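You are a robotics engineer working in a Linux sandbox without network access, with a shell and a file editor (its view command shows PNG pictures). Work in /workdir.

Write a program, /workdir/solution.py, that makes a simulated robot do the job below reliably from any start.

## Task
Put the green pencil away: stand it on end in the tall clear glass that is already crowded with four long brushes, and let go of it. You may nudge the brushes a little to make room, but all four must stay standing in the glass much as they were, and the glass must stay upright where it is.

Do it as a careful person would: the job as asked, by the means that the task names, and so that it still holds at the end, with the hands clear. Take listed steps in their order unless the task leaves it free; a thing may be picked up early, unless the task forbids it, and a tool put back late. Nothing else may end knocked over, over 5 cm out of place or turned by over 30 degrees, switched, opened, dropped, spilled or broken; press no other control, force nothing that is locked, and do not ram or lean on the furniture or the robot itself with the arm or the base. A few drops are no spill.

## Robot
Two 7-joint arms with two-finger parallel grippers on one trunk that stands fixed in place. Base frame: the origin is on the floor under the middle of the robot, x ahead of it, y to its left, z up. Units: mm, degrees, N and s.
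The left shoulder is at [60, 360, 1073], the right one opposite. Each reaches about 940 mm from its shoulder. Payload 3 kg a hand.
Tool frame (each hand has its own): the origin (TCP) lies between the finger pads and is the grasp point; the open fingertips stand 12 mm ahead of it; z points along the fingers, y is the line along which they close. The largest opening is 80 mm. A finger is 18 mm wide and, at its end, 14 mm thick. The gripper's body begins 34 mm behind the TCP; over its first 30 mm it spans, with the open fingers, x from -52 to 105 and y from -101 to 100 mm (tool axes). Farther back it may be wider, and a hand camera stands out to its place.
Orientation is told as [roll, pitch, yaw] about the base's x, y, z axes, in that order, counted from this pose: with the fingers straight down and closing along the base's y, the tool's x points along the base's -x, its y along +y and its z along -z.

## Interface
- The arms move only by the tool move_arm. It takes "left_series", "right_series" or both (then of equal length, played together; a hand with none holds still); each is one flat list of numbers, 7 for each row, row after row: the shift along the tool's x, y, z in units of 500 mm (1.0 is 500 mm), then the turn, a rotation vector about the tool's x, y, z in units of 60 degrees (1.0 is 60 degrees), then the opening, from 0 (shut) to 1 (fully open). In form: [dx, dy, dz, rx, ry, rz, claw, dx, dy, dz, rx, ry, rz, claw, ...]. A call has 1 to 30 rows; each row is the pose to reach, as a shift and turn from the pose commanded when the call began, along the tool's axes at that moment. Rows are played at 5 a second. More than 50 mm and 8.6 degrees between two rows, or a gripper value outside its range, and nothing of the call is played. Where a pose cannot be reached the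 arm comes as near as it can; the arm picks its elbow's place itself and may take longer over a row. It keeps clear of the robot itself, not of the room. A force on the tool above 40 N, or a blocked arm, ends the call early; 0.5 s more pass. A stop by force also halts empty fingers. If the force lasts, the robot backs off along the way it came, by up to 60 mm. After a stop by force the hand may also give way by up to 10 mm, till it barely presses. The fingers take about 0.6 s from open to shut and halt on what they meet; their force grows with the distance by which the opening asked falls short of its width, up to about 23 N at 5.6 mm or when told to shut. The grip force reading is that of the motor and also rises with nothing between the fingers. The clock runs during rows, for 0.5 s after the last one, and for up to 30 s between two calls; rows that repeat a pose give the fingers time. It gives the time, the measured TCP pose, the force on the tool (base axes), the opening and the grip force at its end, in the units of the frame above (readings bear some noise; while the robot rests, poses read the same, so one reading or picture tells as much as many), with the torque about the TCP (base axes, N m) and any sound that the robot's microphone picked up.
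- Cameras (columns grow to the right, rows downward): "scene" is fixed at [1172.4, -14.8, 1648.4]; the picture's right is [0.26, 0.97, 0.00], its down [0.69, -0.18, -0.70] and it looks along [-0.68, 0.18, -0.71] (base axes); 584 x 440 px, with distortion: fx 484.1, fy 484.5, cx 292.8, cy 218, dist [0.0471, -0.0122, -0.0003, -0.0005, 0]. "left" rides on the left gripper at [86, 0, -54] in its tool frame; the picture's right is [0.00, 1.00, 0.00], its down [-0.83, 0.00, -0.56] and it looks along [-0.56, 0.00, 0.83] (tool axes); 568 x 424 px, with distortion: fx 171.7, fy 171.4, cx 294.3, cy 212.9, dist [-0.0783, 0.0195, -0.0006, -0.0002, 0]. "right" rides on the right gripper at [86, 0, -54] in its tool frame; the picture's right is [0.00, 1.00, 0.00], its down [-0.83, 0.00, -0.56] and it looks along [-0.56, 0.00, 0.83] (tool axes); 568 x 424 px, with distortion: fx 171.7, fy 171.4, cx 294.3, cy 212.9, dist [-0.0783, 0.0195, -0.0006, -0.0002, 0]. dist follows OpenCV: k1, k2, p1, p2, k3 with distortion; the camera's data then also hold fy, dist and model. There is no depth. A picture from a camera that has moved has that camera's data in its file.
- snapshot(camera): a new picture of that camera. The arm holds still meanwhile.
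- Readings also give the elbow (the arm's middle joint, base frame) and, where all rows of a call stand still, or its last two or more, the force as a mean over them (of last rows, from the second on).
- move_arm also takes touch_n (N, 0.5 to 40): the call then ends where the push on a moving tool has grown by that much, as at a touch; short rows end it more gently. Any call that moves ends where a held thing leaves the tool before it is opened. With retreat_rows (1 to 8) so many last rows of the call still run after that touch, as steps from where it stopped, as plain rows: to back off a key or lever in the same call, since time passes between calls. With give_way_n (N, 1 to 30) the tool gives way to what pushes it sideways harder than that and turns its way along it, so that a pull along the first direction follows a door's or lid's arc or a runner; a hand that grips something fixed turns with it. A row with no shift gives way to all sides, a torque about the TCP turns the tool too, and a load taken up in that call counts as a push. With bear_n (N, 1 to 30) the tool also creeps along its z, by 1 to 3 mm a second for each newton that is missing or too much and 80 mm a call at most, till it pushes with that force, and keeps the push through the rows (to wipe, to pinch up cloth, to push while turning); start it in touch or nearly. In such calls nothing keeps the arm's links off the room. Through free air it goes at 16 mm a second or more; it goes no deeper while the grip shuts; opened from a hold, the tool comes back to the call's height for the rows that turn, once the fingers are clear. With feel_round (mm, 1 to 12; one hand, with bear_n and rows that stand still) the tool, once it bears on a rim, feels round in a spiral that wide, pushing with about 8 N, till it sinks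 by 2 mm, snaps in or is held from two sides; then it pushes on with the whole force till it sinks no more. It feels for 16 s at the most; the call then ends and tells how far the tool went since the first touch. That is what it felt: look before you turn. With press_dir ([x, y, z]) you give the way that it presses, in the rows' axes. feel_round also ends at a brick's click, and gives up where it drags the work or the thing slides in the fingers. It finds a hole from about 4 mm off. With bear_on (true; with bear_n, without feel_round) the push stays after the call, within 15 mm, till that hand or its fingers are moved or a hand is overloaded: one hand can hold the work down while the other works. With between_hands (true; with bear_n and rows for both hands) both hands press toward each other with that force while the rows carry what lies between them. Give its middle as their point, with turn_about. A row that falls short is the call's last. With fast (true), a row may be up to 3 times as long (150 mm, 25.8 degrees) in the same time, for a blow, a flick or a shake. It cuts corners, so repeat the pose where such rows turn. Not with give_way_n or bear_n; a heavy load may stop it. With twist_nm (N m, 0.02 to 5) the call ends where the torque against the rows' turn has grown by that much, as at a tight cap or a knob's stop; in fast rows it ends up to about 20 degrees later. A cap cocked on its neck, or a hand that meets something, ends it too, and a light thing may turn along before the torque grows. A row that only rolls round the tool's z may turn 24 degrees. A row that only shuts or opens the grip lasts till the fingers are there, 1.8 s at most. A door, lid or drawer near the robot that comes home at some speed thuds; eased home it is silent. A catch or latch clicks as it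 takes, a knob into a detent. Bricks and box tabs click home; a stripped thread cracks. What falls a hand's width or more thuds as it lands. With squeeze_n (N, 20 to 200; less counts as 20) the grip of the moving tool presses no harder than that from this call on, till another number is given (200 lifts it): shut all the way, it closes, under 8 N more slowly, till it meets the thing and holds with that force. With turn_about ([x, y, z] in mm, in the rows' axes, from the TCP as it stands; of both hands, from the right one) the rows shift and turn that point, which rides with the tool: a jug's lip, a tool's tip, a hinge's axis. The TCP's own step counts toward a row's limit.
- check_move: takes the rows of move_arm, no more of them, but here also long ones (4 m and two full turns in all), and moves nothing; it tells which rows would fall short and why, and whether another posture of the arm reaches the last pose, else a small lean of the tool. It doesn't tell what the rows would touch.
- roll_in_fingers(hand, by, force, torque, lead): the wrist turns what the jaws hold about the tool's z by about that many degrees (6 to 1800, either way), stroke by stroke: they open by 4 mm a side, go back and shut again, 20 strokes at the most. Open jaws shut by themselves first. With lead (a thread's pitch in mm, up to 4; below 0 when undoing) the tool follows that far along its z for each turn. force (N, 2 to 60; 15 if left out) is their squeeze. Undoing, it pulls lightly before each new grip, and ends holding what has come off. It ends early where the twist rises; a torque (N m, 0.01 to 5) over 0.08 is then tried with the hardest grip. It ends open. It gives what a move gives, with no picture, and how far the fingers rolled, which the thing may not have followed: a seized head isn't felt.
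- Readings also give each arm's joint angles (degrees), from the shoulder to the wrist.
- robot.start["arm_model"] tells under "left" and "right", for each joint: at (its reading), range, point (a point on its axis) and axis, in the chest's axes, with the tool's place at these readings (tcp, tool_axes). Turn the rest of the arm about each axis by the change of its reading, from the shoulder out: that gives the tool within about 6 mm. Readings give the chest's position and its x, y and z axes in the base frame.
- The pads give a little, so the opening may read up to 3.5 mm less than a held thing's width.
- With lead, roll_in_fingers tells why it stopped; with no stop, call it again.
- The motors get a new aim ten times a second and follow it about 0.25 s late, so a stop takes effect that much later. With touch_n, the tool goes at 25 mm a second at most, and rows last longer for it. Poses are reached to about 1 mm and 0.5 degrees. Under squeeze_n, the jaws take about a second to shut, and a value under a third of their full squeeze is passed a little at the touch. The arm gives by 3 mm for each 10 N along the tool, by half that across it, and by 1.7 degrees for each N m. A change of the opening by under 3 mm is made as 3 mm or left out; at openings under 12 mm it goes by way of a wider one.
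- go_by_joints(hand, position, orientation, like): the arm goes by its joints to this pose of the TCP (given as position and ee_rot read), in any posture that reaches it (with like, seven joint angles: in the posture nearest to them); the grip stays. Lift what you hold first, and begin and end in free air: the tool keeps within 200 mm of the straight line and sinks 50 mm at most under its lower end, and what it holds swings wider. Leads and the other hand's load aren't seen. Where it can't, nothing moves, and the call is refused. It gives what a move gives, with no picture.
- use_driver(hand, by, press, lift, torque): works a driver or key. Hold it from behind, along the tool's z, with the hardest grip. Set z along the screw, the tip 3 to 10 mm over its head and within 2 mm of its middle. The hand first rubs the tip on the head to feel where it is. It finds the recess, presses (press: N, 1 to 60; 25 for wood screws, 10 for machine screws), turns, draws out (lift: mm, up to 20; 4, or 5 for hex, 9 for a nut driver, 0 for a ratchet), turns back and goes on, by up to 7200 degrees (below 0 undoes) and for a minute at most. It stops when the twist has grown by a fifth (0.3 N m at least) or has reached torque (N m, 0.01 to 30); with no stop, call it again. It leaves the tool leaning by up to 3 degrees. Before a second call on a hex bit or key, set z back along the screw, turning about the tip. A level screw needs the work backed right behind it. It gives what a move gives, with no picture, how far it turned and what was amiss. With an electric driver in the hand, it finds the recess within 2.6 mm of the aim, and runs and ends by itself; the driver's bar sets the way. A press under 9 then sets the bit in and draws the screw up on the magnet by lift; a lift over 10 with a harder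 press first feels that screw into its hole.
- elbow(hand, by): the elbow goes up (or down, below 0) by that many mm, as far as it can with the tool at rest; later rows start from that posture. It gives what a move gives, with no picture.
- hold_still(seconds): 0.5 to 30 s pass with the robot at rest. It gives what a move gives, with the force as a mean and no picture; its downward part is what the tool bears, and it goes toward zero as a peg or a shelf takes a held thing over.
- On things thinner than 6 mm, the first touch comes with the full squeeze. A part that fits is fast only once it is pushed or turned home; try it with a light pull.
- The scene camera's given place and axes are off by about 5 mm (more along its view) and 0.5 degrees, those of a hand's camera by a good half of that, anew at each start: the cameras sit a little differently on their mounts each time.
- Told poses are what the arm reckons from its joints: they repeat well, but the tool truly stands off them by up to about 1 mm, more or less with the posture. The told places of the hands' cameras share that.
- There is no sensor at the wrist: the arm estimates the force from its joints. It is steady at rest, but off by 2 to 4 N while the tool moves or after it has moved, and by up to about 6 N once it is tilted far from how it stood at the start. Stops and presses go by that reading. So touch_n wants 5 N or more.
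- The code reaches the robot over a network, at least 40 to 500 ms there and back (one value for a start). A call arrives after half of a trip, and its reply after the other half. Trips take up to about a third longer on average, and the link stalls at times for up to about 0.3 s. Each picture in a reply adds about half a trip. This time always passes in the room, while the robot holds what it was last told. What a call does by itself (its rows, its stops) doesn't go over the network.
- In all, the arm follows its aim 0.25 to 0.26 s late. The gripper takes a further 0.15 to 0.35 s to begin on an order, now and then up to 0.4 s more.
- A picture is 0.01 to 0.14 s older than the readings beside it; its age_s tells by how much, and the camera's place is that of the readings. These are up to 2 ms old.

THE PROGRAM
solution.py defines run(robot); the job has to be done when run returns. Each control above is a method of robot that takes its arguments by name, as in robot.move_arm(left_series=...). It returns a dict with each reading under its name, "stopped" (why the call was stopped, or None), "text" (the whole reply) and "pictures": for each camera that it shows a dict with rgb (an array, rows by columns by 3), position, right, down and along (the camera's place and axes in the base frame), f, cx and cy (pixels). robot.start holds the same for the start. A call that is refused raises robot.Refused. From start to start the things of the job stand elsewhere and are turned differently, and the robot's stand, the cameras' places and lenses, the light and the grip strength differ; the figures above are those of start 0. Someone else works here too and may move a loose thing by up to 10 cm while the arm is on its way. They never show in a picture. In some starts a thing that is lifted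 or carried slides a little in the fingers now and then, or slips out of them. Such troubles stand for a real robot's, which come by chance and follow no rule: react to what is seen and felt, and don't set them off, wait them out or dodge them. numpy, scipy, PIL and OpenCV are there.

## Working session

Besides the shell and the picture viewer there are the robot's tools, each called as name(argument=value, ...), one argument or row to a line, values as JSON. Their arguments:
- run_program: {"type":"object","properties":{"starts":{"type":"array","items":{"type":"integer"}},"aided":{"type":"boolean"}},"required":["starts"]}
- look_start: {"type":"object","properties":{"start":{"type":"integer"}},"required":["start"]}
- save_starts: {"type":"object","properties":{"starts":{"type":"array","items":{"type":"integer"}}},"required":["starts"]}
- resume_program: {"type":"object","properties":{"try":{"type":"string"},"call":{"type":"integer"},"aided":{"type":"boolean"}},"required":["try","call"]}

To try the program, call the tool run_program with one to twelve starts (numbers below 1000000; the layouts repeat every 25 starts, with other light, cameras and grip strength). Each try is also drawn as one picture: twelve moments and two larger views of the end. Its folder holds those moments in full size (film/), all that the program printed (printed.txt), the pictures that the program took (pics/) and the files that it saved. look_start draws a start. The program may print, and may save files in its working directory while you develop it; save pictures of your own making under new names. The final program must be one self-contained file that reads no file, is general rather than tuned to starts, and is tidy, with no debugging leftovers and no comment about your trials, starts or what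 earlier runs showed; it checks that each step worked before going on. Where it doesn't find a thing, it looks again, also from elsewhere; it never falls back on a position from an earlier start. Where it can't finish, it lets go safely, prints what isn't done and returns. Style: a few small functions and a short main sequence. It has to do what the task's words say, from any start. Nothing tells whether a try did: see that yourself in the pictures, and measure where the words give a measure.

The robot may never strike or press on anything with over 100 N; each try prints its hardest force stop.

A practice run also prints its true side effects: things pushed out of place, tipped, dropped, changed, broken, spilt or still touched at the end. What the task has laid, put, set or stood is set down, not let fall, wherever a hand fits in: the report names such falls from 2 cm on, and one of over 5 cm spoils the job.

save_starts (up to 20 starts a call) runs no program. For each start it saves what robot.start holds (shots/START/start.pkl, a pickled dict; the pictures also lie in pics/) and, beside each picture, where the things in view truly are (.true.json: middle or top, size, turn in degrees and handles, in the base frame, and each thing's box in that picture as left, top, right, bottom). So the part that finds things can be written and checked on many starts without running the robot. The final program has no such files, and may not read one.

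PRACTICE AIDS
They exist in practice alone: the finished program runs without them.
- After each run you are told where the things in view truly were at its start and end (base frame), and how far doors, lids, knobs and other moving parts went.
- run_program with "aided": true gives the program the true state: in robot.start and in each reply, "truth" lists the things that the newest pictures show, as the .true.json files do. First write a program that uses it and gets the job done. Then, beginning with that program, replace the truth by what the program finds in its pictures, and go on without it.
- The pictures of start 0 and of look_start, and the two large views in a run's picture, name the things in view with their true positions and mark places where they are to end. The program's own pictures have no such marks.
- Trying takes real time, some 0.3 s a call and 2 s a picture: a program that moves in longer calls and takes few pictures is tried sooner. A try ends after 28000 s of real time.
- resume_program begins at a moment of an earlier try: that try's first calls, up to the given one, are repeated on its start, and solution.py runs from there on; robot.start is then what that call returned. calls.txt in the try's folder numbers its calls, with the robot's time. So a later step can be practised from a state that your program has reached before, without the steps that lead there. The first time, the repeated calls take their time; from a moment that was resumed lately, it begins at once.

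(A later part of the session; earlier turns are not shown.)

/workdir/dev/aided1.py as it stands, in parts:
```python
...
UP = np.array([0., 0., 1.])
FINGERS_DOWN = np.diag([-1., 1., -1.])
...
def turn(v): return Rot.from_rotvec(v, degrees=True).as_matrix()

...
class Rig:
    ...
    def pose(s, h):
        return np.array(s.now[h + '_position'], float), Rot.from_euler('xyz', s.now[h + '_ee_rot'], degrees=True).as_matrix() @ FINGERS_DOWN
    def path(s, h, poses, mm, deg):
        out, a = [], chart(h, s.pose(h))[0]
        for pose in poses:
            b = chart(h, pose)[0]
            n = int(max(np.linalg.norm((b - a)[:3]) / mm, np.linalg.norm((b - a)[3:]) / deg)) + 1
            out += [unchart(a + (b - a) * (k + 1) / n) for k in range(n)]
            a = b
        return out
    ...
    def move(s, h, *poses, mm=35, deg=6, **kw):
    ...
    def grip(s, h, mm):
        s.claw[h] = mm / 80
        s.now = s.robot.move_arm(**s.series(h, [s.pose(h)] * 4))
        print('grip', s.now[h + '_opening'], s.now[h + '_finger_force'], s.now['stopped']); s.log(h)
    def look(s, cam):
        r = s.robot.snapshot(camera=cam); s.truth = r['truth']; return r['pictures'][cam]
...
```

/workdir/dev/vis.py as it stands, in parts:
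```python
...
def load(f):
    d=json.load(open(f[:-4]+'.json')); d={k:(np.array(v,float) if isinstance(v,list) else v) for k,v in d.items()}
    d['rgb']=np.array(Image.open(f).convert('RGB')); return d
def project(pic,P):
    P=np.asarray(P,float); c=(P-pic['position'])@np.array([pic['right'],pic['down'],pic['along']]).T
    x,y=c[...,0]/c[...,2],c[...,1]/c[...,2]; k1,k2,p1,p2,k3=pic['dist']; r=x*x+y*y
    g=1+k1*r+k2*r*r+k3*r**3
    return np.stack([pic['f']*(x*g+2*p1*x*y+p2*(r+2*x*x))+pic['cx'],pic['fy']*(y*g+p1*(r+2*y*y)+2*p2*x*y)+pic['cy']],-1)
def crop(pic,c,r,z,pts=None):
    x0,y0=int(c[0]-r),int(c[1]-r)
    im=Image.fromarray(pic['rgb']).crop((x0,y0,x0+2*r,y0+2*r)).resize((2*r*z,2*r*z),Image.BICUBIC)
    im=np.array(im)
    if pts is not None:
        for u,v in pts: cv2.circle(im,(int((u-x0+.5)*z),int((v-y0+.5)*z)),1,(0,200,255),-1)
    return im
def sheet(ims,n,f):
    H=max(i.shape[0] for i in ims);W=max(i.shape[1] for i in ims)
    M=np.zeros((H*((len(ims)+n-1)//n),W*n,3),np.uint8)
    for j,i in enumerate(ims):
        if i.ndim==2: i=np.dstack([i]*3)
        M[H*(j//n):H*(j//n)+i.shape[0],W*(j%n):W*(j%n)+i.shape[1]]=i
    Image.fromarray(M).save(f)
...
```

run_program(
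  starts=[14,1,0,13],
  aided=true,
)

```text
start 14: the program ran to its end; ended at 42 s after 34 calls; force stops 0; side effects: none; picture: runs/003_start14/film.png
truly, at the start (base frame, mm): pencil middle [818.0, 177.0, 804.0], turned 71.0 degrees; tall glass middle [684.0, 270.0, 875.0], turned -140.0 degrees; art brush middle [673.0, 252.0, 926.0], turned -121.0 degrees; art brush middle [684.0, 248.0, 926.0], turned -90.0 degrees; art brush middle [700.0, 255.0, 926.0], turned -42.0 degrees; art brush middle [704.0, 268.0, 924.0], turned -45.0 degrees
truly, at the end (base frame, mm): pencil middle [695.0, 277.0, 898.0], turned -178.0 degrees; tall glass middle [684.0, 270.0, 875.0], turned -140.0 degrees; art brush middle [673.0, 252.0, 926.0], turned -121.0 degrees; art brush middle [684.0, 248.0, 926.0], turned -90.0 degrees; art brush middle [700.0, 255.0, 926.0], turned -42.0 degrees; art brush middle [704.0, 267.0, 924.0], turned -45.0 degrees
truly, parts that move: engraver emergency stop slides from 0 (shut) to 6 (open) mm: 0 at the start, 0 to 0 on the way, 0 at the end
6.4] angle xz 19.8 y 0.2 [818.0, 177.0, 843.0] 71.0 0 [838.0, 847.0]
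move left [ 756.4  122.4 1099.6] err [-0.3  0.5 -0.4] 0.2 None [20.0, 38.2, 6.7, 60.0, -23.9, 84.9, -80.8] est -90 688 open 6.6 [0.2, -0.6, 2.0] t 20.2
    in hand: end [-17.    0.3   4.6] angle xz 20.8 y -0.0 [780.0, 190.0, 1088.0] 71.0 1 [1083.0, 1092.0]
move left [ 674.4  380.1 1206.7] err [1.1 0.2 0.7] 0.5 None [-29.9, 19.3, 11.2, 88.4, 61.3, 100.6, -113.2] est -92 603 open 6.6 [-4.3, -0.4, 0.6] t 24.1
    in hand: end [-17.6   0.8   6.5] angle xz 19.9 y -0.3 [675.0, 368.0, 1135.0] -32.0 90 [1048.0, 1221.0]
move left [ 673.4  290.5 1130.2] err [ 0.1  0.6 -0.8] 0.4 None [-23.9, 17.1, 14.3, 101.6, 63.7, 87.0, -119.1] est -83 554 open 6.6 [-2.9, -0.2, 0.6] t 25.9
    in hand: end [-16.9   0.6   6. ] angle xz 20.4 y -0.1 [674.0, 279.0, 1058.0] 13.0 90 [972.0, 1144.0]
move left [ 672.4  289.4 1051.1] err [-0.9 -0.5  0.1] 0.3 None [-23.2, 22.6, 14.1, 104.8, 63.6, 82.8, -126.1] est -83 541 open 6.6 [-4.3, -1.1, -0.2] t 28.2
    in hand: end [-17.   -0.5   5.9] angle xz 20.1 y 0.2 [672.0, 278.0, 979.0] -80.0 90 [893.0, 1065.0]
move left [673.5 289.6 981.1] err [ 0.2 -0.3  0.1] 0.3 None [-22.7, 29.1, 14.0, 105.2, 63.6, 79.4, -132.3] est -83 540 open 6.6 [-4.4, -1.3, 1.6] t 30.1
    in hand: end [-17.8   1.1   8.5] angle xz 18.8 y -0.5 [674.0, 277.0, 909.0] -65.0 91 [823.0, 995.0]
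move left [673.7 289.3 972.1] err [ 0.4 -0.6  3.1] 0.6 stopped in row 5 (left hand): the force on the tool changed by as much as was asked; the commanded pose now lies on the row's line, as far along as the tool got [-22.5, 30.3, 14.0, 104.6, 63.1, 79.4, -132.9] est -84 542 open 6.6 [-4.3, 0.4, 0.8] t 31.9
    TEXT ["stopped in row 5 (left hand): the force on the tool changed by as much as was asked; the commanded pose now lies on the row's line, as far along as the tool got"]
    in hand: end [-17.2   0.4   6.9] angle xz 19.7 y -0.0 [674.0, 277.0, 900.0] -68.0 90 [814.0, 986.0]
grip 19.6 0.0 None
move left [672.5 359.9 986. ] err [-0.8  0.   0. ] 0.4 None [-26.9, 30.9, 11.3, 100.8, 59.3, 85.7, -131.9] est -90 559 open 19.6 [-3.9, -1.6, 1.3] t 36.0
move left [ 672.6  359.5 1136.3] err [-0.7 -0.4  0.3] 0.5 None [-28.7, 19.7, 12.2, 96.7, 60.8, 93.6, -119.6] est -90 573 open 19.6 [-4.1, -1.9, 0.1] t 37.7
move left [ 480.6  431.5 1199.2] err [ 0.6  1.5 -0.8] 0.1 None [-31.7, -20.2, 9.4, 121.3, 26.2, 89.3, -26.1] est -10 484 open 19.6 [-1.8, -1.2, 1.0] t 41.7
PENCIL [698.  277.1 983.9] [-0. -0. -1.] GLASS [684. 270.   0.]

start 1: the program crashed; ended at 6 s after 3 calls; force stops 0; side effects: none; picture: runs/003_start1/film.png
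truly, at the start (base frame, mm): pencil middle [801.0, -37.0, 804.0], turned 116.0 degrees; tall glass middle [737.0, 202.0, 875.0], turned -31.0 degrees; art brush middle [757.0, 197.0, 926.0], turned -13.0 degrees; art brush middle [757.0, 209.0, 926.0], turned 18.0 degrees; art brush middle [746.0, 222.0, 926.0], turned 66.0 degrees; art brush middle [733.0, 222.0, 924.0], turned 63.0 degrees
truly, at the end (base frame, mm): pencil middle [801.0, -37.0, 804.0], turned 116.0 degrees; tall glass middle [737.0, 202.0, 875.0], turned -31.0 degrees; art brush middle [757.0, 197.0, 926.0], turned -13.0 degrees; art brush middle [757.0, 209.0, 926.0], turned 18.0 degrees; art brush middle [746.0, 222.0, 926.0], turned 66.0 degrees; art brush middle [733.0, 222.0, 924.0], turned 63.0 degrees
move left [ 479.4  429.1 1200.2] err [-0.6 -0.9  0.2] 0.1 None [-0.9, -21.3, -16.3, 122.2, 18.2, 85.6, -18.3] est -9 483 open 80.1 [0.6, -2.1, 3.2] t 1.8
move right [ 479.8 -429.6 1200.8] err [-0.2  0.4  0.8] 0.1 None [12.8, -23.4, -27.5, 122.3, 13.9, 84.2, -14.4] est -10 484 open 80.1 [-1.1, -1.2, -0.3] t 4.7
PENCIL [ 838.7 -114.3  804. ] [-0.4  0.9  0. ] GLASS [737. 202.   0.]
  plan 15.0 ('left', 20, 200) [ 16. 478.  33.]
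  plan 15.0 ('left', 20, 210) [ 19. 498.  43.]
  plan 15.0 ('left', 20, 220) [ 21. 524.  53.]
  plan 15.0 ('left', 20, 230) [ 18. 555.  63.]
Traceback (most recent call last):
  File "solution.py", line 167, in run
    _, h, s, sg, sl, g = min(opts, key=lambda o: o[0])
                         ~~~^^^^^^^^^^^^^^^^^^^^^^^^^^
ValueError: min() iterable argument is empty

start 0: the program ran to its end; ended at 74 s after 50 calls; force stops 0; side effects: none; picture: runs/003_start0/film.png
truly, at the start (base frame, mm): pencil middle [631.0, -140.0, 804.0], turned -101.0 degrees; tall glass middle [641.0, 468.0, 875.0], turned -169.0 degrees; art brush middle [623.0, 458.0, 926.0], turned -151.0 degrees; art brush middle [631.0, 449.0, 926.0], turned -119.0 degrees; art brush middle [648.0, 447.0, 926.0], turned -71.0 degrees; art brush middle [657.0, 456.0, 924.0], turned -75.0 degrees
truly, at the end (base frame, mm): pencil middle [643.0, 488.0, 900.0], turned -121.0 degrees; tall glass middle [641.0, 468.0, 875.0], turned -169.0 degrees; art brush middle [623.0, 458.0, 926.0], turned -151.0 degrees; art brush middle [631.0, 449.0, 926.0], turned -119.0 degrees; art brush middle [648.0, 447.0, 926.0], turned -71.0 degrees; art brush middle [657.0, 456.0, 924.0], turned -75.0 degrees
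truly, parts that move: engraver emergency stop slides from 0 (shut) to 6 (open) mm: 0 at the start, 0 to 0 on the way, 0 at the end; engraver hood turns from 0 (shut) to 135 (open) degrees: -0 at the start, -0 to -0 on the way, -0 at the end
 [-16.9   0.6   6.2] angle xz 19.9 y 0.1 [701.0, 200.0, 843.0] -90.0 0 [839.0, 847.0]
move left [ 700.   271.4 1100.1] err [-1.  -0.6  0.1] 0.3 None [9.9, 15.8, -8.3, 94.7, 23.5, 70.7, 83.6] est 98 595 open 6.6 [0.1, -0.2, -0.9] t 45.2
    in hand: end [-17.8   0.    6.4] angle xz 19.9 y -0.2 [700.0, 200.0, 1088.0] -90.0 0 [1084.0, 1092.0]
move left [ 653.5  581.  1204.4] err [-2.6 -0.1 -1.6] 0.6 None [-52.8, 69.4, 75.3, 26.2, 6.1, 128.7, -90.8] est -121 719 open 6.6 [1.5, 0.9, 0.0] t 54.8
    in hand: end [-17.8   0.8   6.4] angle xz 20.0 y -0.4 [652.0, 569.0, 1133.0] -8.0 90 [1047.0, 1219.0]
move left [ 643.5  492.8 1131.7] err [3.  0.3 0.7] 0.3 None [-77.3, 65.1, 82.1, 80.3, 5.0, 97.7, -95.9] est -113 643 open 6.6 [2.4, 1.3, 1.3] t 56.8
    in hand: end [-17.2  -0.6   5.5] angle xz 20.2 y 0.1 [641.0, 482.0, 1060.0] 90.0 90 [974.0, 1146.0]
move left [ 639.8  492.7 1051. ] err [-0.7  0.2  0. ] 0.3 None [-78.2, 68.3, 77.6, 85.6, 1.8, 93.0, -101.5] est -113 627 open 6.6 [1.6, 0.1, 1.1] t 59.3
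    in hand: end [-17.2   0.2   6.3] angle xz 20.2 y 0.1 [638.0, 481.0, 979.0] 93.0 90 [893.0, 1065.0]
move left [640.5 492.3 980.7] err [ 0.  -0.2 -0.3] 0.4 None [-76.9, 72.1, 72.8, 86.6, -0.8, 90.0, -106.0] est -113 624 open 6.6 [1.9, 2.0, 1.8] t 61.4
    in hand: end [-17.7  -0.4   7. ] angle xz 19.7 y 0.2 [638.0, 480.0, 909.0] -118.0 90 [823.0, 995.0]
move left [640.4 492.5 971.6] err [-0.1  0.   2.6] 0.4 stopped in row 4 (left hand): the force on the tool changed by as much as was asked; the commanded pose now lies on the row's line, as far along as the tool got [-76.6, 72.5, 72.3, 86.5, -1.4, 89.8, -107.0] est -113 625 open 6.6 [2.4, 0.9, 3.3] t 63.3
    TEXT ["stopped in row 4 (left hand): the force on the tool changed by as much as was asked; the commanded pose now lies on the row's line, as far along as the tool got"]
    in hand: end [-17.5  -0.2   6.1] angle xz 19.9 y -0.3 [638.0, 481.0, 900.0] -121.0 90 [814.0, 986.0]
grip 19.8 0.0 None
move left [652.9 561.2 985.7] err [ 0.3 -0.2 -0.3] 0.3 None [-70.9, 74.7, 70.2, 68.0, -1.8, 102.5, -107.4] est -119 674 open 19.8 [2.9, -0.7, 0.0] t 67.3
move left [ 652.3  561.2 1136.7] err [-0.3 -0.2  0.7] 0.6 None [-70.0, 66.2, 75.7, 61.1, 6.0, 110.0, -98.1] est -118 688 open 19.8 [2.5, 2.2, 0.1] t 69.2
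move left [ 479.9  431.6 1200.1] err [-0.1  1.6  0.1] 0.1 None [-141.3, 32.7, 133.2, 122.6, 1.9, 82.6, -3.2] est -10 485 open 19.8 [0.5, 0.5, -0.5] t 73.8
PENCIL [639.1 481.6 985.7] [ 0.   0.1 -1. ] GLASS [641. 468.   0.]

start 13: the program ran to its end; ended at 108 s after 77 calls; force stops 0; side effects: none; picture: runs/003_start13/film.png
truly, at the start (base frame, mm): pencil middle [779.0, 81.0, 804.0], turned -48.0 degrees; tall glass middle [741.0, 231.0, 875.0], turned 65.0 degrees; art brush middle [744.0, 252.0, 926.0], turned 84.0 degrees; art brush middle [732.0, 250.0, 926.0], turned 115.0 degrees; art brush middle [720.0, 237.0, 926.0], turned 163.0 degrees; art brush middle [722.0, 225.0, 924.0], turned 160.0 degrees; eraser middle [714.0, -250.0, 806.0], turned -90.0 degrees
truly, at the end (base frame, mm): pencil middle [699.0, 25.0, 804.0], turned -105.0 degrees; tall glass middle [741.0, 231.0, 875.0], turned 65.0 degrees; art brush middle [741.0, 214.0, 923.0], turned -92.0 degrees; art brush middle [732.0, 251.0, 926.0], turned 115.0 degrees; art brush middle [719.0, 236.0, 926.0], turned 172.0 degrees; art brush middle [722.0, 225.0, 924.0], turned 160.0 degrees
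 260) [  8. 665.  91.]
  plan 8.2 ('left', 20, 260) [  7. 668.  91.]
  plan 6.9 ('left', 0, 260) [  7. 666.  91.]
  plan 4.4 ('left', 10, 270) [ 11. 705. 101.]
   check 11 every row is in reach
DIRECT left 10 260 [  8. 665.  91.]
move left [718.2  92.3 897. ] err [1.5 1.2 0.9] 1.0 None [55.2, 49.5, -44.1, 84.9, 37.3, 60.9, 78.0] est 97 623 open 30.0 [-1.0, -0.4, -0.7] t 85.2
move left [716.5  90.7 841.5] err [-0.2 -0.4 -0.6] 1.0 None [54.5, 54.3, -42.2, 85.2, 40.8, 56.6, 75.9] est 97 622 open 30.0 [2.0, 0.0, -1.7] t 86.5
move left [717.   91.  833.2] err [ 0.3 -0.1  0.1] 1.0 None [54.1, 55.1, -41.7, 84.9, 41.2, 56.0, 76.2] est 97 623 open 30.0 [-0.3, -1.0, -0.4] t 88.2
move left [717.   90.8 834.3] err [ 0.  -0.2  0.1] 0.0 None [54.2, 55.0, -41.8, 84.9, 41.1, 56.1, 76.2] est 97 623 open 30.0 [0.4, -1.2, -1.3] t 89.0
grip 0.0 20.7 None
    in hand: end [-13.6   0.3   3.7] angle xz 18.0 y 0.2 [699.0, 25.0, 804.0] -105.0 18 [799.0, 809.0]
move left [716.9  91.8 875.9] err [ 0.2  0.7 -0.2] 1.0 None [55.2, 51.0, -43.4, 85.6, 38.7, 58.9, 76.7] est 97 621 open 0.0 [0.1, -0.7, -1.5] t 92.3
    in hand: end [-12.7   0.1  45.3] angle xz 18.1 y -0.3 [699.0, 25.0, 804.0] -105.0 18 [799.0, 809.0]
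move left [ 716.6   90.7 1100.5] err [-0.1 -0.4  0.5] 1.1 None [55.0, 39.2, -49.9, 70.6, 29.0, 83.0, 83.5] est 98 665 open 0.0 [1.0, -0.5, -2.8] t 94.5
    in hand: end [-13.3  -1.  269.9] angle xz 17.9 y 0.1 [699.0, 25.0, 804.0] -105.0 18 [799.0, 809.0]
move left [ 736.8  128.2 1205.9] err [-0.   0.4 -0.1] 0.2 None [58.8, 68.1, -71.3, 40.9, -18.7, 101.0, 86.8] est 99 714 open 0.0 [0.7, 1.8, 0.2] t 98.1
    in hand: end [374.1  11.5  40.2] angle xz -61.7 y 4.8 [699.0, 25.0, 804.0] -105.0 18 [799.0, 809.0]
move left [ 753.1  216.  1130.9] err [ 0.7 -0.5 -0.1] 0.3 None [67.6, 66.7, -74.1, 71.1, -18.4, 80.4, 94.9] est 92 665 open 0.0 [-0.9, 1.2, -0.3] t 99.9
    in hand: end [315.7  13.6 -63.2] angle xz -62.2 y 4.7 [699.0, 25.0, 804.0] -105.0 18 [799.0, 809.0]
LOST
move left [ 736.   127.9 1206.1] err [-0.8  0.1  0.1] 0.2 None [59.8, 68.5, -73.0, 42.3, -17.5, 100.1, 86.7] est 99 712 open 0.0 [0.1, 1.1, -0.3] t 102.2
    in hand: end [374.4  12.2  38.6] angle xz -62.0 y 4.7 [699.0, 25.0, 804.0] -105.0 18 [799.0, 809.0]
move left [ 480.   430.4 1199.3] err [ 0.   0.4 -0.7] 0.1 None [115.6, 25.4, -144.5, 120.1, 35.3, 95.6, -34.5] est -10 484 open 0.0 [0.3, -1.0, -2.0] t 107.4
    in hand: end [-240.7 -138.8  472.2] angle xz 69.9 y -40.2 [699.0, 25.0, 804.0] -105.0 18 [799.0, 809.0]
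```

```bash
cd /workdir; cut -c1-230 runs/003_start13/printed.txt | head -64
```

```text
move left [ 479.4  430.  1199.9] err [-0.6  0.  -0.1] 0.4 None [-1.3, -21.2, -16.1, 122.2, 18.6, 85.7, -18.8] est -10 483 open 80.0 [0.4, -0.4, -2.7] t 1.6
move right [ 479.4 -429.7 1199.4] err [-0.6  0.3 -0.6] 0.5 None [4.9, -22.0, -21.3, 122.4, 16.9, 85.1, -17.1] est -9 483 open 80.0 [-1.1, 0.2, -0.4] t 4.0
PENCIL [721.5 144.9 804. ] [ 0.7 -0.7  0. ] GLASS [741. 231.   0.]
  plan 8.5 ('left', 10, 260) [  8. 665.  91.]
  plan 8.2 ('left', 20, 260) [  7. 668.  91.]
  plan 6.9 ('left', 0, 260) [  7. 666.  91.]
  plan 4.4 ('left', 10, 270) [ 11. 705. 101.]
RELAY left 58 -1 0 [707.2  52.  812.5]
move left [759.1 101.6 871.2] err [-1.2 -0.2 -1.3] 0.4 None [18.6, 48.7, 2.4, 74.4, -2.1, 57.2, -26.7] est -28 659 open 30.0 [-0.3, -1.0, -2.7] t 9.1
move left [760.7 101.9 819.2] err [0.4 0.1 0.7] 0.3 None [18.7, 53.6, 2.2, 73.9, -2.5, 52.3, -26.4] est -28 660 open 30.0 [0.3, -0.4, -1.1] t 10.4
move left [760.  102.  812.6] err [-0.3  0.2  3.1] 0.2 None [18.5, 54.2, 2.3, 73.9, -2.4, 51.8, -26.5] est -28 659 open 30.0 [-0.3, 1.0, 3.7] t 12.0
move left [760.  102.  812.6] err [ 0.  0. -1.] 0.0 None [18.5, 54.2, 2.3, 73.9, -2.4, 51.8, -26.5] est -28 659 open 30.0 [-0.2, 1.0, 3.6] t 12.8
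grip 6.2 26.9 None
    in hand: end [151.4  -1.  -14.3] angle xz 164.8 y -0.1 [713.0, 151.0, 804.0] -48.0 15 [799.0, 809.0]
move left [760.2 102.1 850.1] err [-0.1  0.3 -2.4] 0.7 None [18.2, 50.9, 2.8, 73.9, -2.2, 55.7, -27.2] est -28 660 open 6.2 [0.2, -1.0, -1.3] t 16.1
    in hand: end [150.7  -2.1 -15.1] angle xz 164.2 y 0.5 [714.0, 152.0, 842.0] -48.0 16 [837.0, 847.0]
move left [ 707.6   51.2 1080.3] err [ 0.4 -0.8  0.3] 0.5 None [16.0, 32.1, 13.4, 72.3, -7.6, 76.0, -75.5] est -79 664 open 6.2 [0.6, -1.5, -1.2] t 20.3
    in hand: end [150.9  -0.3 -13.4] angle xz 165.2 y -0.4 [724.0, 117.0, 1072.0] -105.0 15 [1067.0, 1077.0]
move left [705.6  52.9 851.9] err [-1.6  0.9 -0.6] 0.3 None [17.1, 44.8, 10.4, 85.4, -9.1, 50.6, -74.8] est -80 627 open 6.2 [0.7, -0.6, -1.7] t 22.3
    in hand: end [146.3   2.  -29.8] angle xz 157.8 y -0.7 [724.0, 117.0, 849.0] -106.0 22 [837.0, 862.0]
move left [707.8  51.4 813.7] err [ 0.6 -0.6  0.2] 0.2 None [17.8, 49.1, 9.6, 83.9, -10.1, 47.9, -74.1] est -80 632 open 6.2 [0.3, 0.0, -1.0] t 23.9
    in hand: end [146.7   1.  -30. ] angle xz 158.2 y -0.8 [725.0, 116.0, 812.0] -106.0 22 [799.0, 825.0]
grip 25.4 0.1 None
move left [ 706.9   52.9 1100.1] err [-0.3  0.9  0.1] 0.2 None [16.3, 32.0, 13.1, 69.5, -6.9, 79.2, -76.0] est -79 670 open 25.4 [0.5, -0.6, -1.6] t 28.2
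PENCIL [747.5 195.6 830.6] [-0.3 -0.9 -0.3] GLASS [741. 231.   0.]
  plan 8.5 ('left', 10, 260) [  8. 665.  91.]
  plan 8.2 ('left', 20, 260) [  7. 668.  91.]
  plan 6.9 ('left', 0, 260) [  7. 666.  91.]
  plan 4.4 ('left', 10, 270) [ 11. 705. 101.]
RELAY left 86 1 0 [700.   25.  812.5]
move left [725.3 117.1 872.5] err [0.3 0.1 0. ] 9.0 None [30.1, 41.8, -12.4, 87.8, 10.5, 51.5, 88.0] est 94 620 open 30.4 [1.9, 0.4, -2.1] t 37.2
move left [725.3 116.4 818.8] err [ 0.3 -0.6  0.3] 9.0 None [29.5, 47.1, -11.5, 87.1, 11.5, 46.9, 87.6] est 94 622 open 30.4 [0.5, -0.4, -0.8] t 38.5
move left [724.9 117.5 812.6] err [-0.1  0.5  3.1] 9.0 None [29.5, 47.7, -11.5, 87.2, 11.7, 46.3, 87.9] est 94 622 open 30.4 [-1.0, 0.3, 4.0] t 40.2
move left [724.9 117.5 812.6] err [ 0.  0. -1.] 0.0 None [29.5, 47.7, -11.5, 87.2, 11.7, 46.3, 87.9] est 94 622 open 30.4 [-1.1, 0.0, 4.2] t 41.0
grip 6.2 27.2 None
    in hand: end [-81.5  -0.2 -18. ] angle xz 18.0 y 0.3 [725.0, 117.0, 804.0] -106.0 18 [799.0, 809.0]
move left [723.8 117.5 849.7] err [-1.2  0.5 -2.8] 8.7 None [30.0, 43.9, -12.2, 87.8, 10.7, 49.9, 88.0] est 94 620 open 6.2 [-0.1, 0.2, -1.6] t 44.2
    in hand: end [-80.7   1.  -18.9] angle xz 18.7 y -0.3 [723.0, 117.0, 841.0] -106.0 19 [836.0, 846.0]
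move left [ 700.1   25.7 1080.2] err [0.1 0.7 0.2] 0.3 None [35.8, 33.4, -12.0, 70.2, 6.9, 76.9, 99.2] est 103 668 open 6.2 [-0.2, -0.3, -1.7] t 47.1
    in hand: end [-81.5   0.1 -19.1] angle xz 19.2 y 0.1 [700.0, 26.0, 1071.0] -105.0 19 [1066.0, 1077.0]
move left [699.9  25.2 853.5] err [-0.1  0.2  1. ] 0.4 None [36.7, 46.0, -11.6, 83.3, 11.0, 51.5, 96.6] est 103 633 open 6.2 [1.2, -0.1, -0.5] t 49.1
    in hand: end [-80.8   0.9 -19.9] angle xz 19.3 y -0.0 [699.0, 25.0, 845.0] -105.0 19 [839.0, 850.0]
move left [699.8  25.2 813. ] err [-0.2  0.2 -0.5] 0.5 None [36.5, 50.3, -11.3, 82.0, 11.3, 49.1, 97.0] est 103 637 open 6.2 [-0.5, 0.1, -0.6] t 50.9
    in hand: end [-80.5   0.4 -20.1] angle xz 19.8 y 0.2 [699.0, 25.0, 804.0] -105.0 20 [799.0, 809.0]
grip 25.0 0.0 None
move left [ 699.4   24.6 1099.9] err [-0.6 -0.4 -0.1] 0.1 None [36.7, 33.6, -13.5, 67.0, 7.4, 80.1, 99.1] est 103 676 open 25.0 [-0.8, -1.2, -2.9] t 55.2
PENCIL [720.2 104.  830.6] [-0.2 -0.9 -0.3] GLASS [741. 231.   0.]
  plan 8.5 ('left', 10, 260) [  8. 665.  91.]
  plan 8.2 ('left', 20, 260) [  7. 668.  91.]
  plan 6.9 ('left', 0, 260) [  7. 666.  91.]
  plan 4.4 ('left', 10, 270) [ 11. 705. 101.]
   check 10 every row is in reach
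DIRECT left 10 260 [  8. 665.  91.]
move left [716.8  91.  895.9] err [ 0.1 -0.1 -0.2] 1.1 None [32.4, 40.0, -12.6, 87.2, 9.9, 53.8, 91.7] est 97 622 open 30.0 [-0.4, 0.2, -0.4] t 58.0
move left [717.3  91.3 842.5] err [0.6 0.2 0.4] 1.1 None [31.8, 45.0, -11.7, 87.0, 10.8, 49.1, 91.2] est 97 623 open 30.0 [1.0, -0.2, -0.7] t 59.2
move left [716.9  90.9 832.9] err [ 0.2 -0.2 -0.2] 0.8 None [31.6, 45.9, -11.4, 86.8, 11.2, 48.4, 91.2] est 97 623 open 30.0 [1.0, 0.6, 0.2] t 60.9
move left [717.   90.6 833.7] err [ 0.1 -0.3 -0.2] 0.0 None [31.6, 45.8, -11.4, 86.9, 11.2, 48.5, 91.2] est 97 623 open 30.0 [1.1, 0.1, -0.6] t 61.7
grip 0.0 20.8 None
    in hand: end [-13.8   0.3   3.1] angle xz 18.2 y 0.2 [699.0, 25.0, 804.0] -105.0 18 [799.0, 809.0]
move left [716.4  91.3 875.9] err [-0.3  0.2 -0.2] 0.8 None [32.0, 41.7, -12.1, 87.4, 10.4, 52.1, 91.6] est 97 622 open 0.0 [1.3, -0.1, -2.3] t 65.0
    in hand: end [-13.4  -0.5  45.3] angle xz 18.2 y 0.2 [699.0, 25.0, 804.0] -105.0 18 [799.0, 809.0]
move left [ 716.1   91.3 1099.9] err [-0.6  0.2 -0.1] 1.3 None [32.2, 30.0, -13.8, 72.8, 6.7, 77.8, 93.6] est 97 663 open 0.0 [1.1, -1.3, -2.0] t 67.2
    in hand: end [-12.4   0.8 269.4] angle xz 17.8 y -0.2 [699.0, 25.0, 804.0] -105.0 18 [799.0, 809.0]
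move left [ 736.5  127.1 1206.4] err [-0.3 -0.7  0.4] 0.6 None [49.5, 60.4, -39.4, 35.5, -46.1, 108.2, 92.4] est 99 716 open 0.0 [1.1, 1.4, -0.4] t 71.0
```

View /workdir/runs/003_start13/film.png

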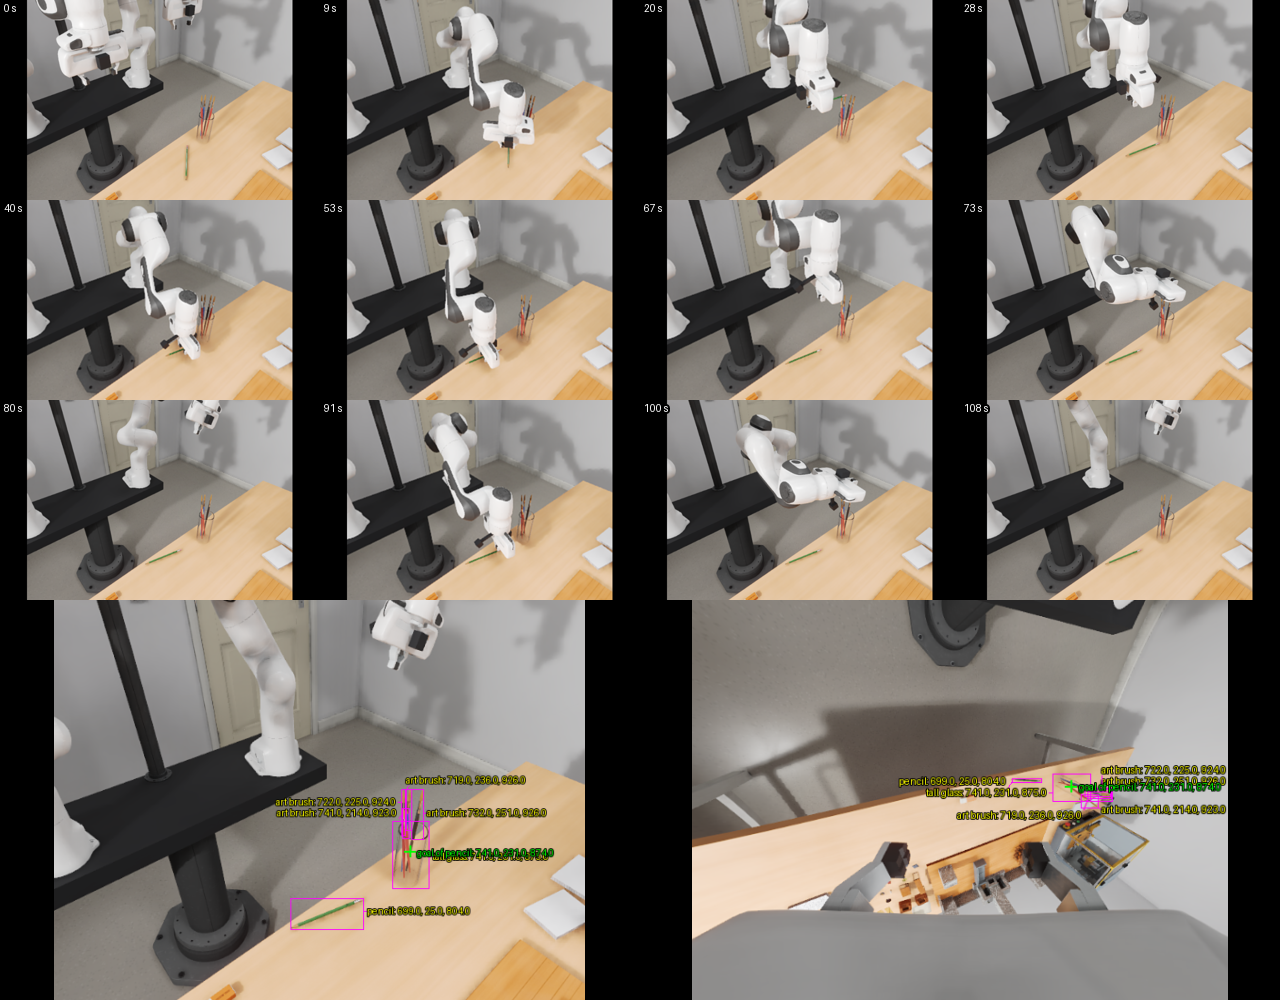

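```bash
cd /workdir; sed '/^def run/,$d' dev/aided1.py > solution.py; cat >> solution.py <<'E'
def run(robot):
    np.set_printoptions(suppress=True, precision=1)
    rig = Rig(robot); rig.log=lambda h:None
    h='left'
    rig.move('right',(np.array([480.,-300,1100]),FINGERS_DOWN))
    rig.grip(h,0)
    def probe(name,R,z0):
        p=np.array([720.,150,z0])
        rig.move(h,(p+60*UP,R),(p,R))
        rig.move(h,(p-(z0-795)*UP,R),mm=4,touch_n=5)
        q,Q=rig.pose(h)
        print('PROBE',name,'down in tool',np.round(-Q[2],3).tolist(),'height',round(q[2]-800,1),rig.now['left_contact_force'],rig.now['left_wrist_torque'])
        rig.move(h,(p+60*UP,R))
    probe('straight',FINGERS_DOWN,825)
    for a in (10,20,30): probe(f'roll{a}',turn([-a,0,0])@FINGERS_DOWN,835 if a<20 else 850)
    for a in (20,35,45,55,70): probe(f'camup{a}',turn([-a,0,0])@turn([0,0,90])@FINGERS_DOWN,835 if a<40 else 865)
    for a in (20,35,55,70): probe(f'camdown{a}',turn([-a,0,0])@turn([0,0,-90])@FINGERS_DOWN,830+a*1.2)
    # pictures of the left hand from the right camera
    rig.grip(h,20)
    Rr=turn([0,0,90])@turn([0,-45,0])@FINGERS_DOWN
    rig.move('right',(np.array([600.,-130,1010]),Rr))
    for yaw in (0,-90,-180,-135):
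        rig.move(h,(np.array([600.,130,950]),turn([0,0,yaw])@FINGERS_DOWN))
        rig.look('right'); print('POSE',rig.pose(h)[0].tolist(),rig.pose(h)[1].round(4).tolist())
E
```

```text
(no output)
```

run_program(
  starts=[0],
  aided=true,
)

```text
start 0: the program ran to its end; ended at 110 s after 52 calls; force stops 0; side effects: none; picture: runs/004_start0/film.png
truly, at the start (base frame, mm): pencil middle [631.0, -140.0, 804.0], turned -101.0 degrees; tall glass middle [641.0, 468.0, 875.0], turned -169.0 degrees; art brush middle [623.0, 458.0, 926.0], turned -151.0 degrees; art brush middle [631.0, 449.0, 926.0], turned -119.0 degrees; art brush middle [648.0, 447.0, 926.0], turned -71.0 degrees; art brush middle [657.0, 456.0, 924.0], turned -75.0 degrees
truly, at the end (base frame, mm): pencil middle [631.0, -140.0, 804.0], turned -101.0 degrees; tall glass middle [641.0, 468.0, 875.0], turned -169.0 degrees; art brush middle [623.0, 458.0, 926.0], turned -151.0 degrees; art brush middle [631.0, 449.0, 926.0], turned -119.0 degrees; art brush middle [648.0, 447.0, 926.0], turned -71.0 degrees; art brush middle [657.0, 456.0, 924.0], turned -75.0 degrees; eraser middle [750.0, -83.0, 806.0], turned -90.0 degrees
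truly, parts that move: engraver emergency stop slides from 0 (shut) to 6 (open) mm: 0 at the start, 0 to 0 on the way, 0 at the end
0, -111.5] est -72 576 open 0.0 [2.3, 2.1, -0.2] t 78.3
move left [720.5 149.6 850.1] err [ 0.5 -0.4 55.1] 0.2 stopped in row 14 (left hand): the force on the tool changed by as much as was asked; the commanded pose now lies on the row's line, as far along as the tool got [-29.0, 54.9, 44.9, 97.6, 31.1, 40.6, -113.9] est -72 582 open 0.0 [1.5, 0.1, 0.8] t 81.8
PROBE camdown55 down in tool [0.818, -0.003, 0.575] height 50.1 [1.5, 0.1, 0.8] [0.21, 0.05, -0.23]
move left [720.1 150.9 955.5] err [ 0.1  0.9 -0.5] 0.1 None [-32.9, 43.9, 49.0, 99.8, 32.5, 46.9, -107.5] est -73 574 open 0.0 [2.1, -0.4, -1.8] t 83.2
move left [719.5 149.6 914.4] err [-0.5 -0.4  0.4] 0.4 None [-37.3, 56.5, 52.9, 97.7, 39.1, 48.9, -119.3] est -73 579 open 0.0 [3.3, 2.8, 0.4] t 84.8
move left [719.4 149.8 878.3] err [-0.6 -0.2 83.3] 0.4 stopped in row 11 (left hand): the force on the tool changed by as much as was asked; the commanded pose now lies on the row's line, as far along as the tool got [-35.9, 60.0, 51.2, 96.4, 38.1, 47.7, -121.2] est -72 584 open 0.0 [3.1, 3.2, 2.2] t 87.6
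PROBE camdown70 down in tool [0.938, 0.004, 0.347] height 78.3 [3.1, 3.2, 2.2] [0.24, -0.19, -0.39]
move left [720.8 151.2 973.7] err [ 0.8  1.2 -0.3] 0.4 None [-40.2, 50.9, 56.3, 99.5, 40.6, 50.1, -115.7] est -72 573 open 0.0 [2.6, 0.0, -0.2] t 88.9
grip 20.0 0.0 None
move right [ 600.  -130.3 1009.8] err [ 0.  -0.3 -0.2] 0.2 None [31.6, 9.3, -19.0, 122.1, 60.9, 56.1, -116.4] est -67 464 open 80.1 [1.5, 0.4, -2.2] t 94.5
move left [600.3 130.1 949.8] err [ 0.3  0.1 -0.2] 0.3 None [5.3, 15.6, 18.4, 117.9, -6.5, 47.1, 27.5] est 23 505 open 20.0 [2.7, -0.4, -2.1] t 99.2
POSE [600.3, 130.1, 949.8] [[-1.0, 0.0, 0.0035], [0.0, 1.0, -0.0035], [-0.0035, -0.0035, -1.0]]
move left [600.1 129.4 950.4] err [ 0.1 -0.6  0.4] 0.3 None [-4.9, 17.0, 29.2, 117.5, -11.2, 48.1, -59.4] est -67 507 open 20.0 [1.4, 1.3, 0.1] t 103.1
POSE [600.1, 129.4, 950.4] [[0.0035, 1.0, 0.0], [1.0, -0.0035, 0.0035], [0.0035, -0.0, -1.0]]
move left [599.9 130.3 949.9] err [-0.1  0.3 -0.1] 0.3 None [-16.8, 19.9, 41.7, 117.2, -17.2, 49.4, -145.4] est -157 507 open 20.0 [0.7, 0.5, -1.9] t 106.9
POSE [599.9, 130.3, 949.9] [[1.0, -0.0, -0.0052], [-0.0, -1.0, 0.0], [-0.0052, 0.0, -1.0]]
move left [599.5 130.4 950. ] err [-0.5  0.4  0. ] 0.3 None [-10.4, 17.8, 34.8, 117.9, -13.3, 47.8, -103.0] est -112 504 open 20.0 [-0.2, 0.6, -1.0] t 109.3
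POSE [599.5, 130.4, 950.0] [[0.7071, 0.7071, 0.0025], [0.7071, -0.7071, -0.0049], [-0.0017, 0.0052, -1.0]]
```

```bash
cd /workdir; grep PROBE runs/004_start0/printed.txt; python3 - <<'E'
import sys,re; sys.path.insert(0,'dev')
from vis import *
fs=sorted(glob.glob('runs/004_start0/pics/*right.png'))[-4:]
poses=[eval('('+l[5:].replace('] [[','], [[')+')') for l in open('runs/004_start0/printed.txt') if l.startswith('POSE')]
ims=[]
for f,(p,R) in zip(fs,poses):
    pic=load(f);p=np.array(p);R=np.array(R)
    pts=[(x,0,z) for x in (-52,-32,0,32,52,75,105) for z in (-34,-64,-100)]+[(0,y,z) for y in (-101,101) for z in (-34,-64,-100)]
    uv=project(pic,p+np.array(pts)@R.T)
    im=crop(pic,project(pic,p+R@[20,0,-60]),100,4)
    c=project(pic,p+R@[20,0,-60]);x0,y0=int(c[0]-100),int(c[1]-100)
    for u,v in uv: cv2.circle(im,(int((u-x0+.5)*4),int((v-y0+.5)*4)),3,(255,0,0),-1)
    ims.append(im)
sheet(ims,2,'/tmp/a.png')
E
```

```text
PROBE straight down in tool [-0.0, -0.0, 1.0] height 12.3 [2.1, 0.7, 0.8] [-0.05, 0.21, 0.05]
PROBE roll10 down in tool [-0.002, 0.174, 0.985] height 14.5 [1.6, -0.4, -0.2] [0.16, 0.12, 0.09]
PROBE roll20 down in tool [-0.0, 0.34, 0.94] height 16.1 [1.4, 2.5, 1.0] [-0.16, 0.04, -0.06]
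PROBE roll30 down in tool [-0.003, 0.497, 0.868] height 17.2 [3.4, 1.3, 0.5] [0.09, 0.13, -0.25]
PROBE camup20 down in tool [-0.339, 0.003, 0.941] height 14.6 [0.6, -0.1, -0.3] [0.11, -0.01, 0.1]
PROBE camup35 down in tool [-0.574, 0.003, 0.819] height 15.0 [1.3, 2.0, 0.1] [-0.08, -0.07, -0.22]
PROBE camup45 down in tool [-0.708, -0.002, 0.706] height 15.0 [3.0, 2.2, -0.6] [-0.08, -0.05, -0.3]
PROBE camup55 down in tool [-0.817, -0.002, 0.576] height 16.7 [1.5, 1.4, 2.2] [0.2, -0.15, -0.21]
PROBE camup70 down in tool [-0.94, 0.002, 0.342] height 33.5 [2.6, 0.7, 0.2] [0.04, -0.24, -0.43]
PROBE camdown20 down in tool [0.34, 0.002, 0.94] height 14.6 [2.8, -0.9, 1.0] [0.25, 0.13, 0.0]
PROBE camdown35 down in tool [0.574, 0.001, 0.819] height 15.2 [3.4, 1.7, 1.5] [0.0, 0.08, -0.13]
PROBE camdown55 down in tool [0.818, -0.003, 0.575] height 50.1 [1.5, 0.1, 0.8] [0.21, 0.05, -0.23]
PROBE camdown70 down in tool [0.938, 0.004, 0.347] height 78.3 [3.1, 3.2, 2.2] [0.24, -0.19, -0.39]
```

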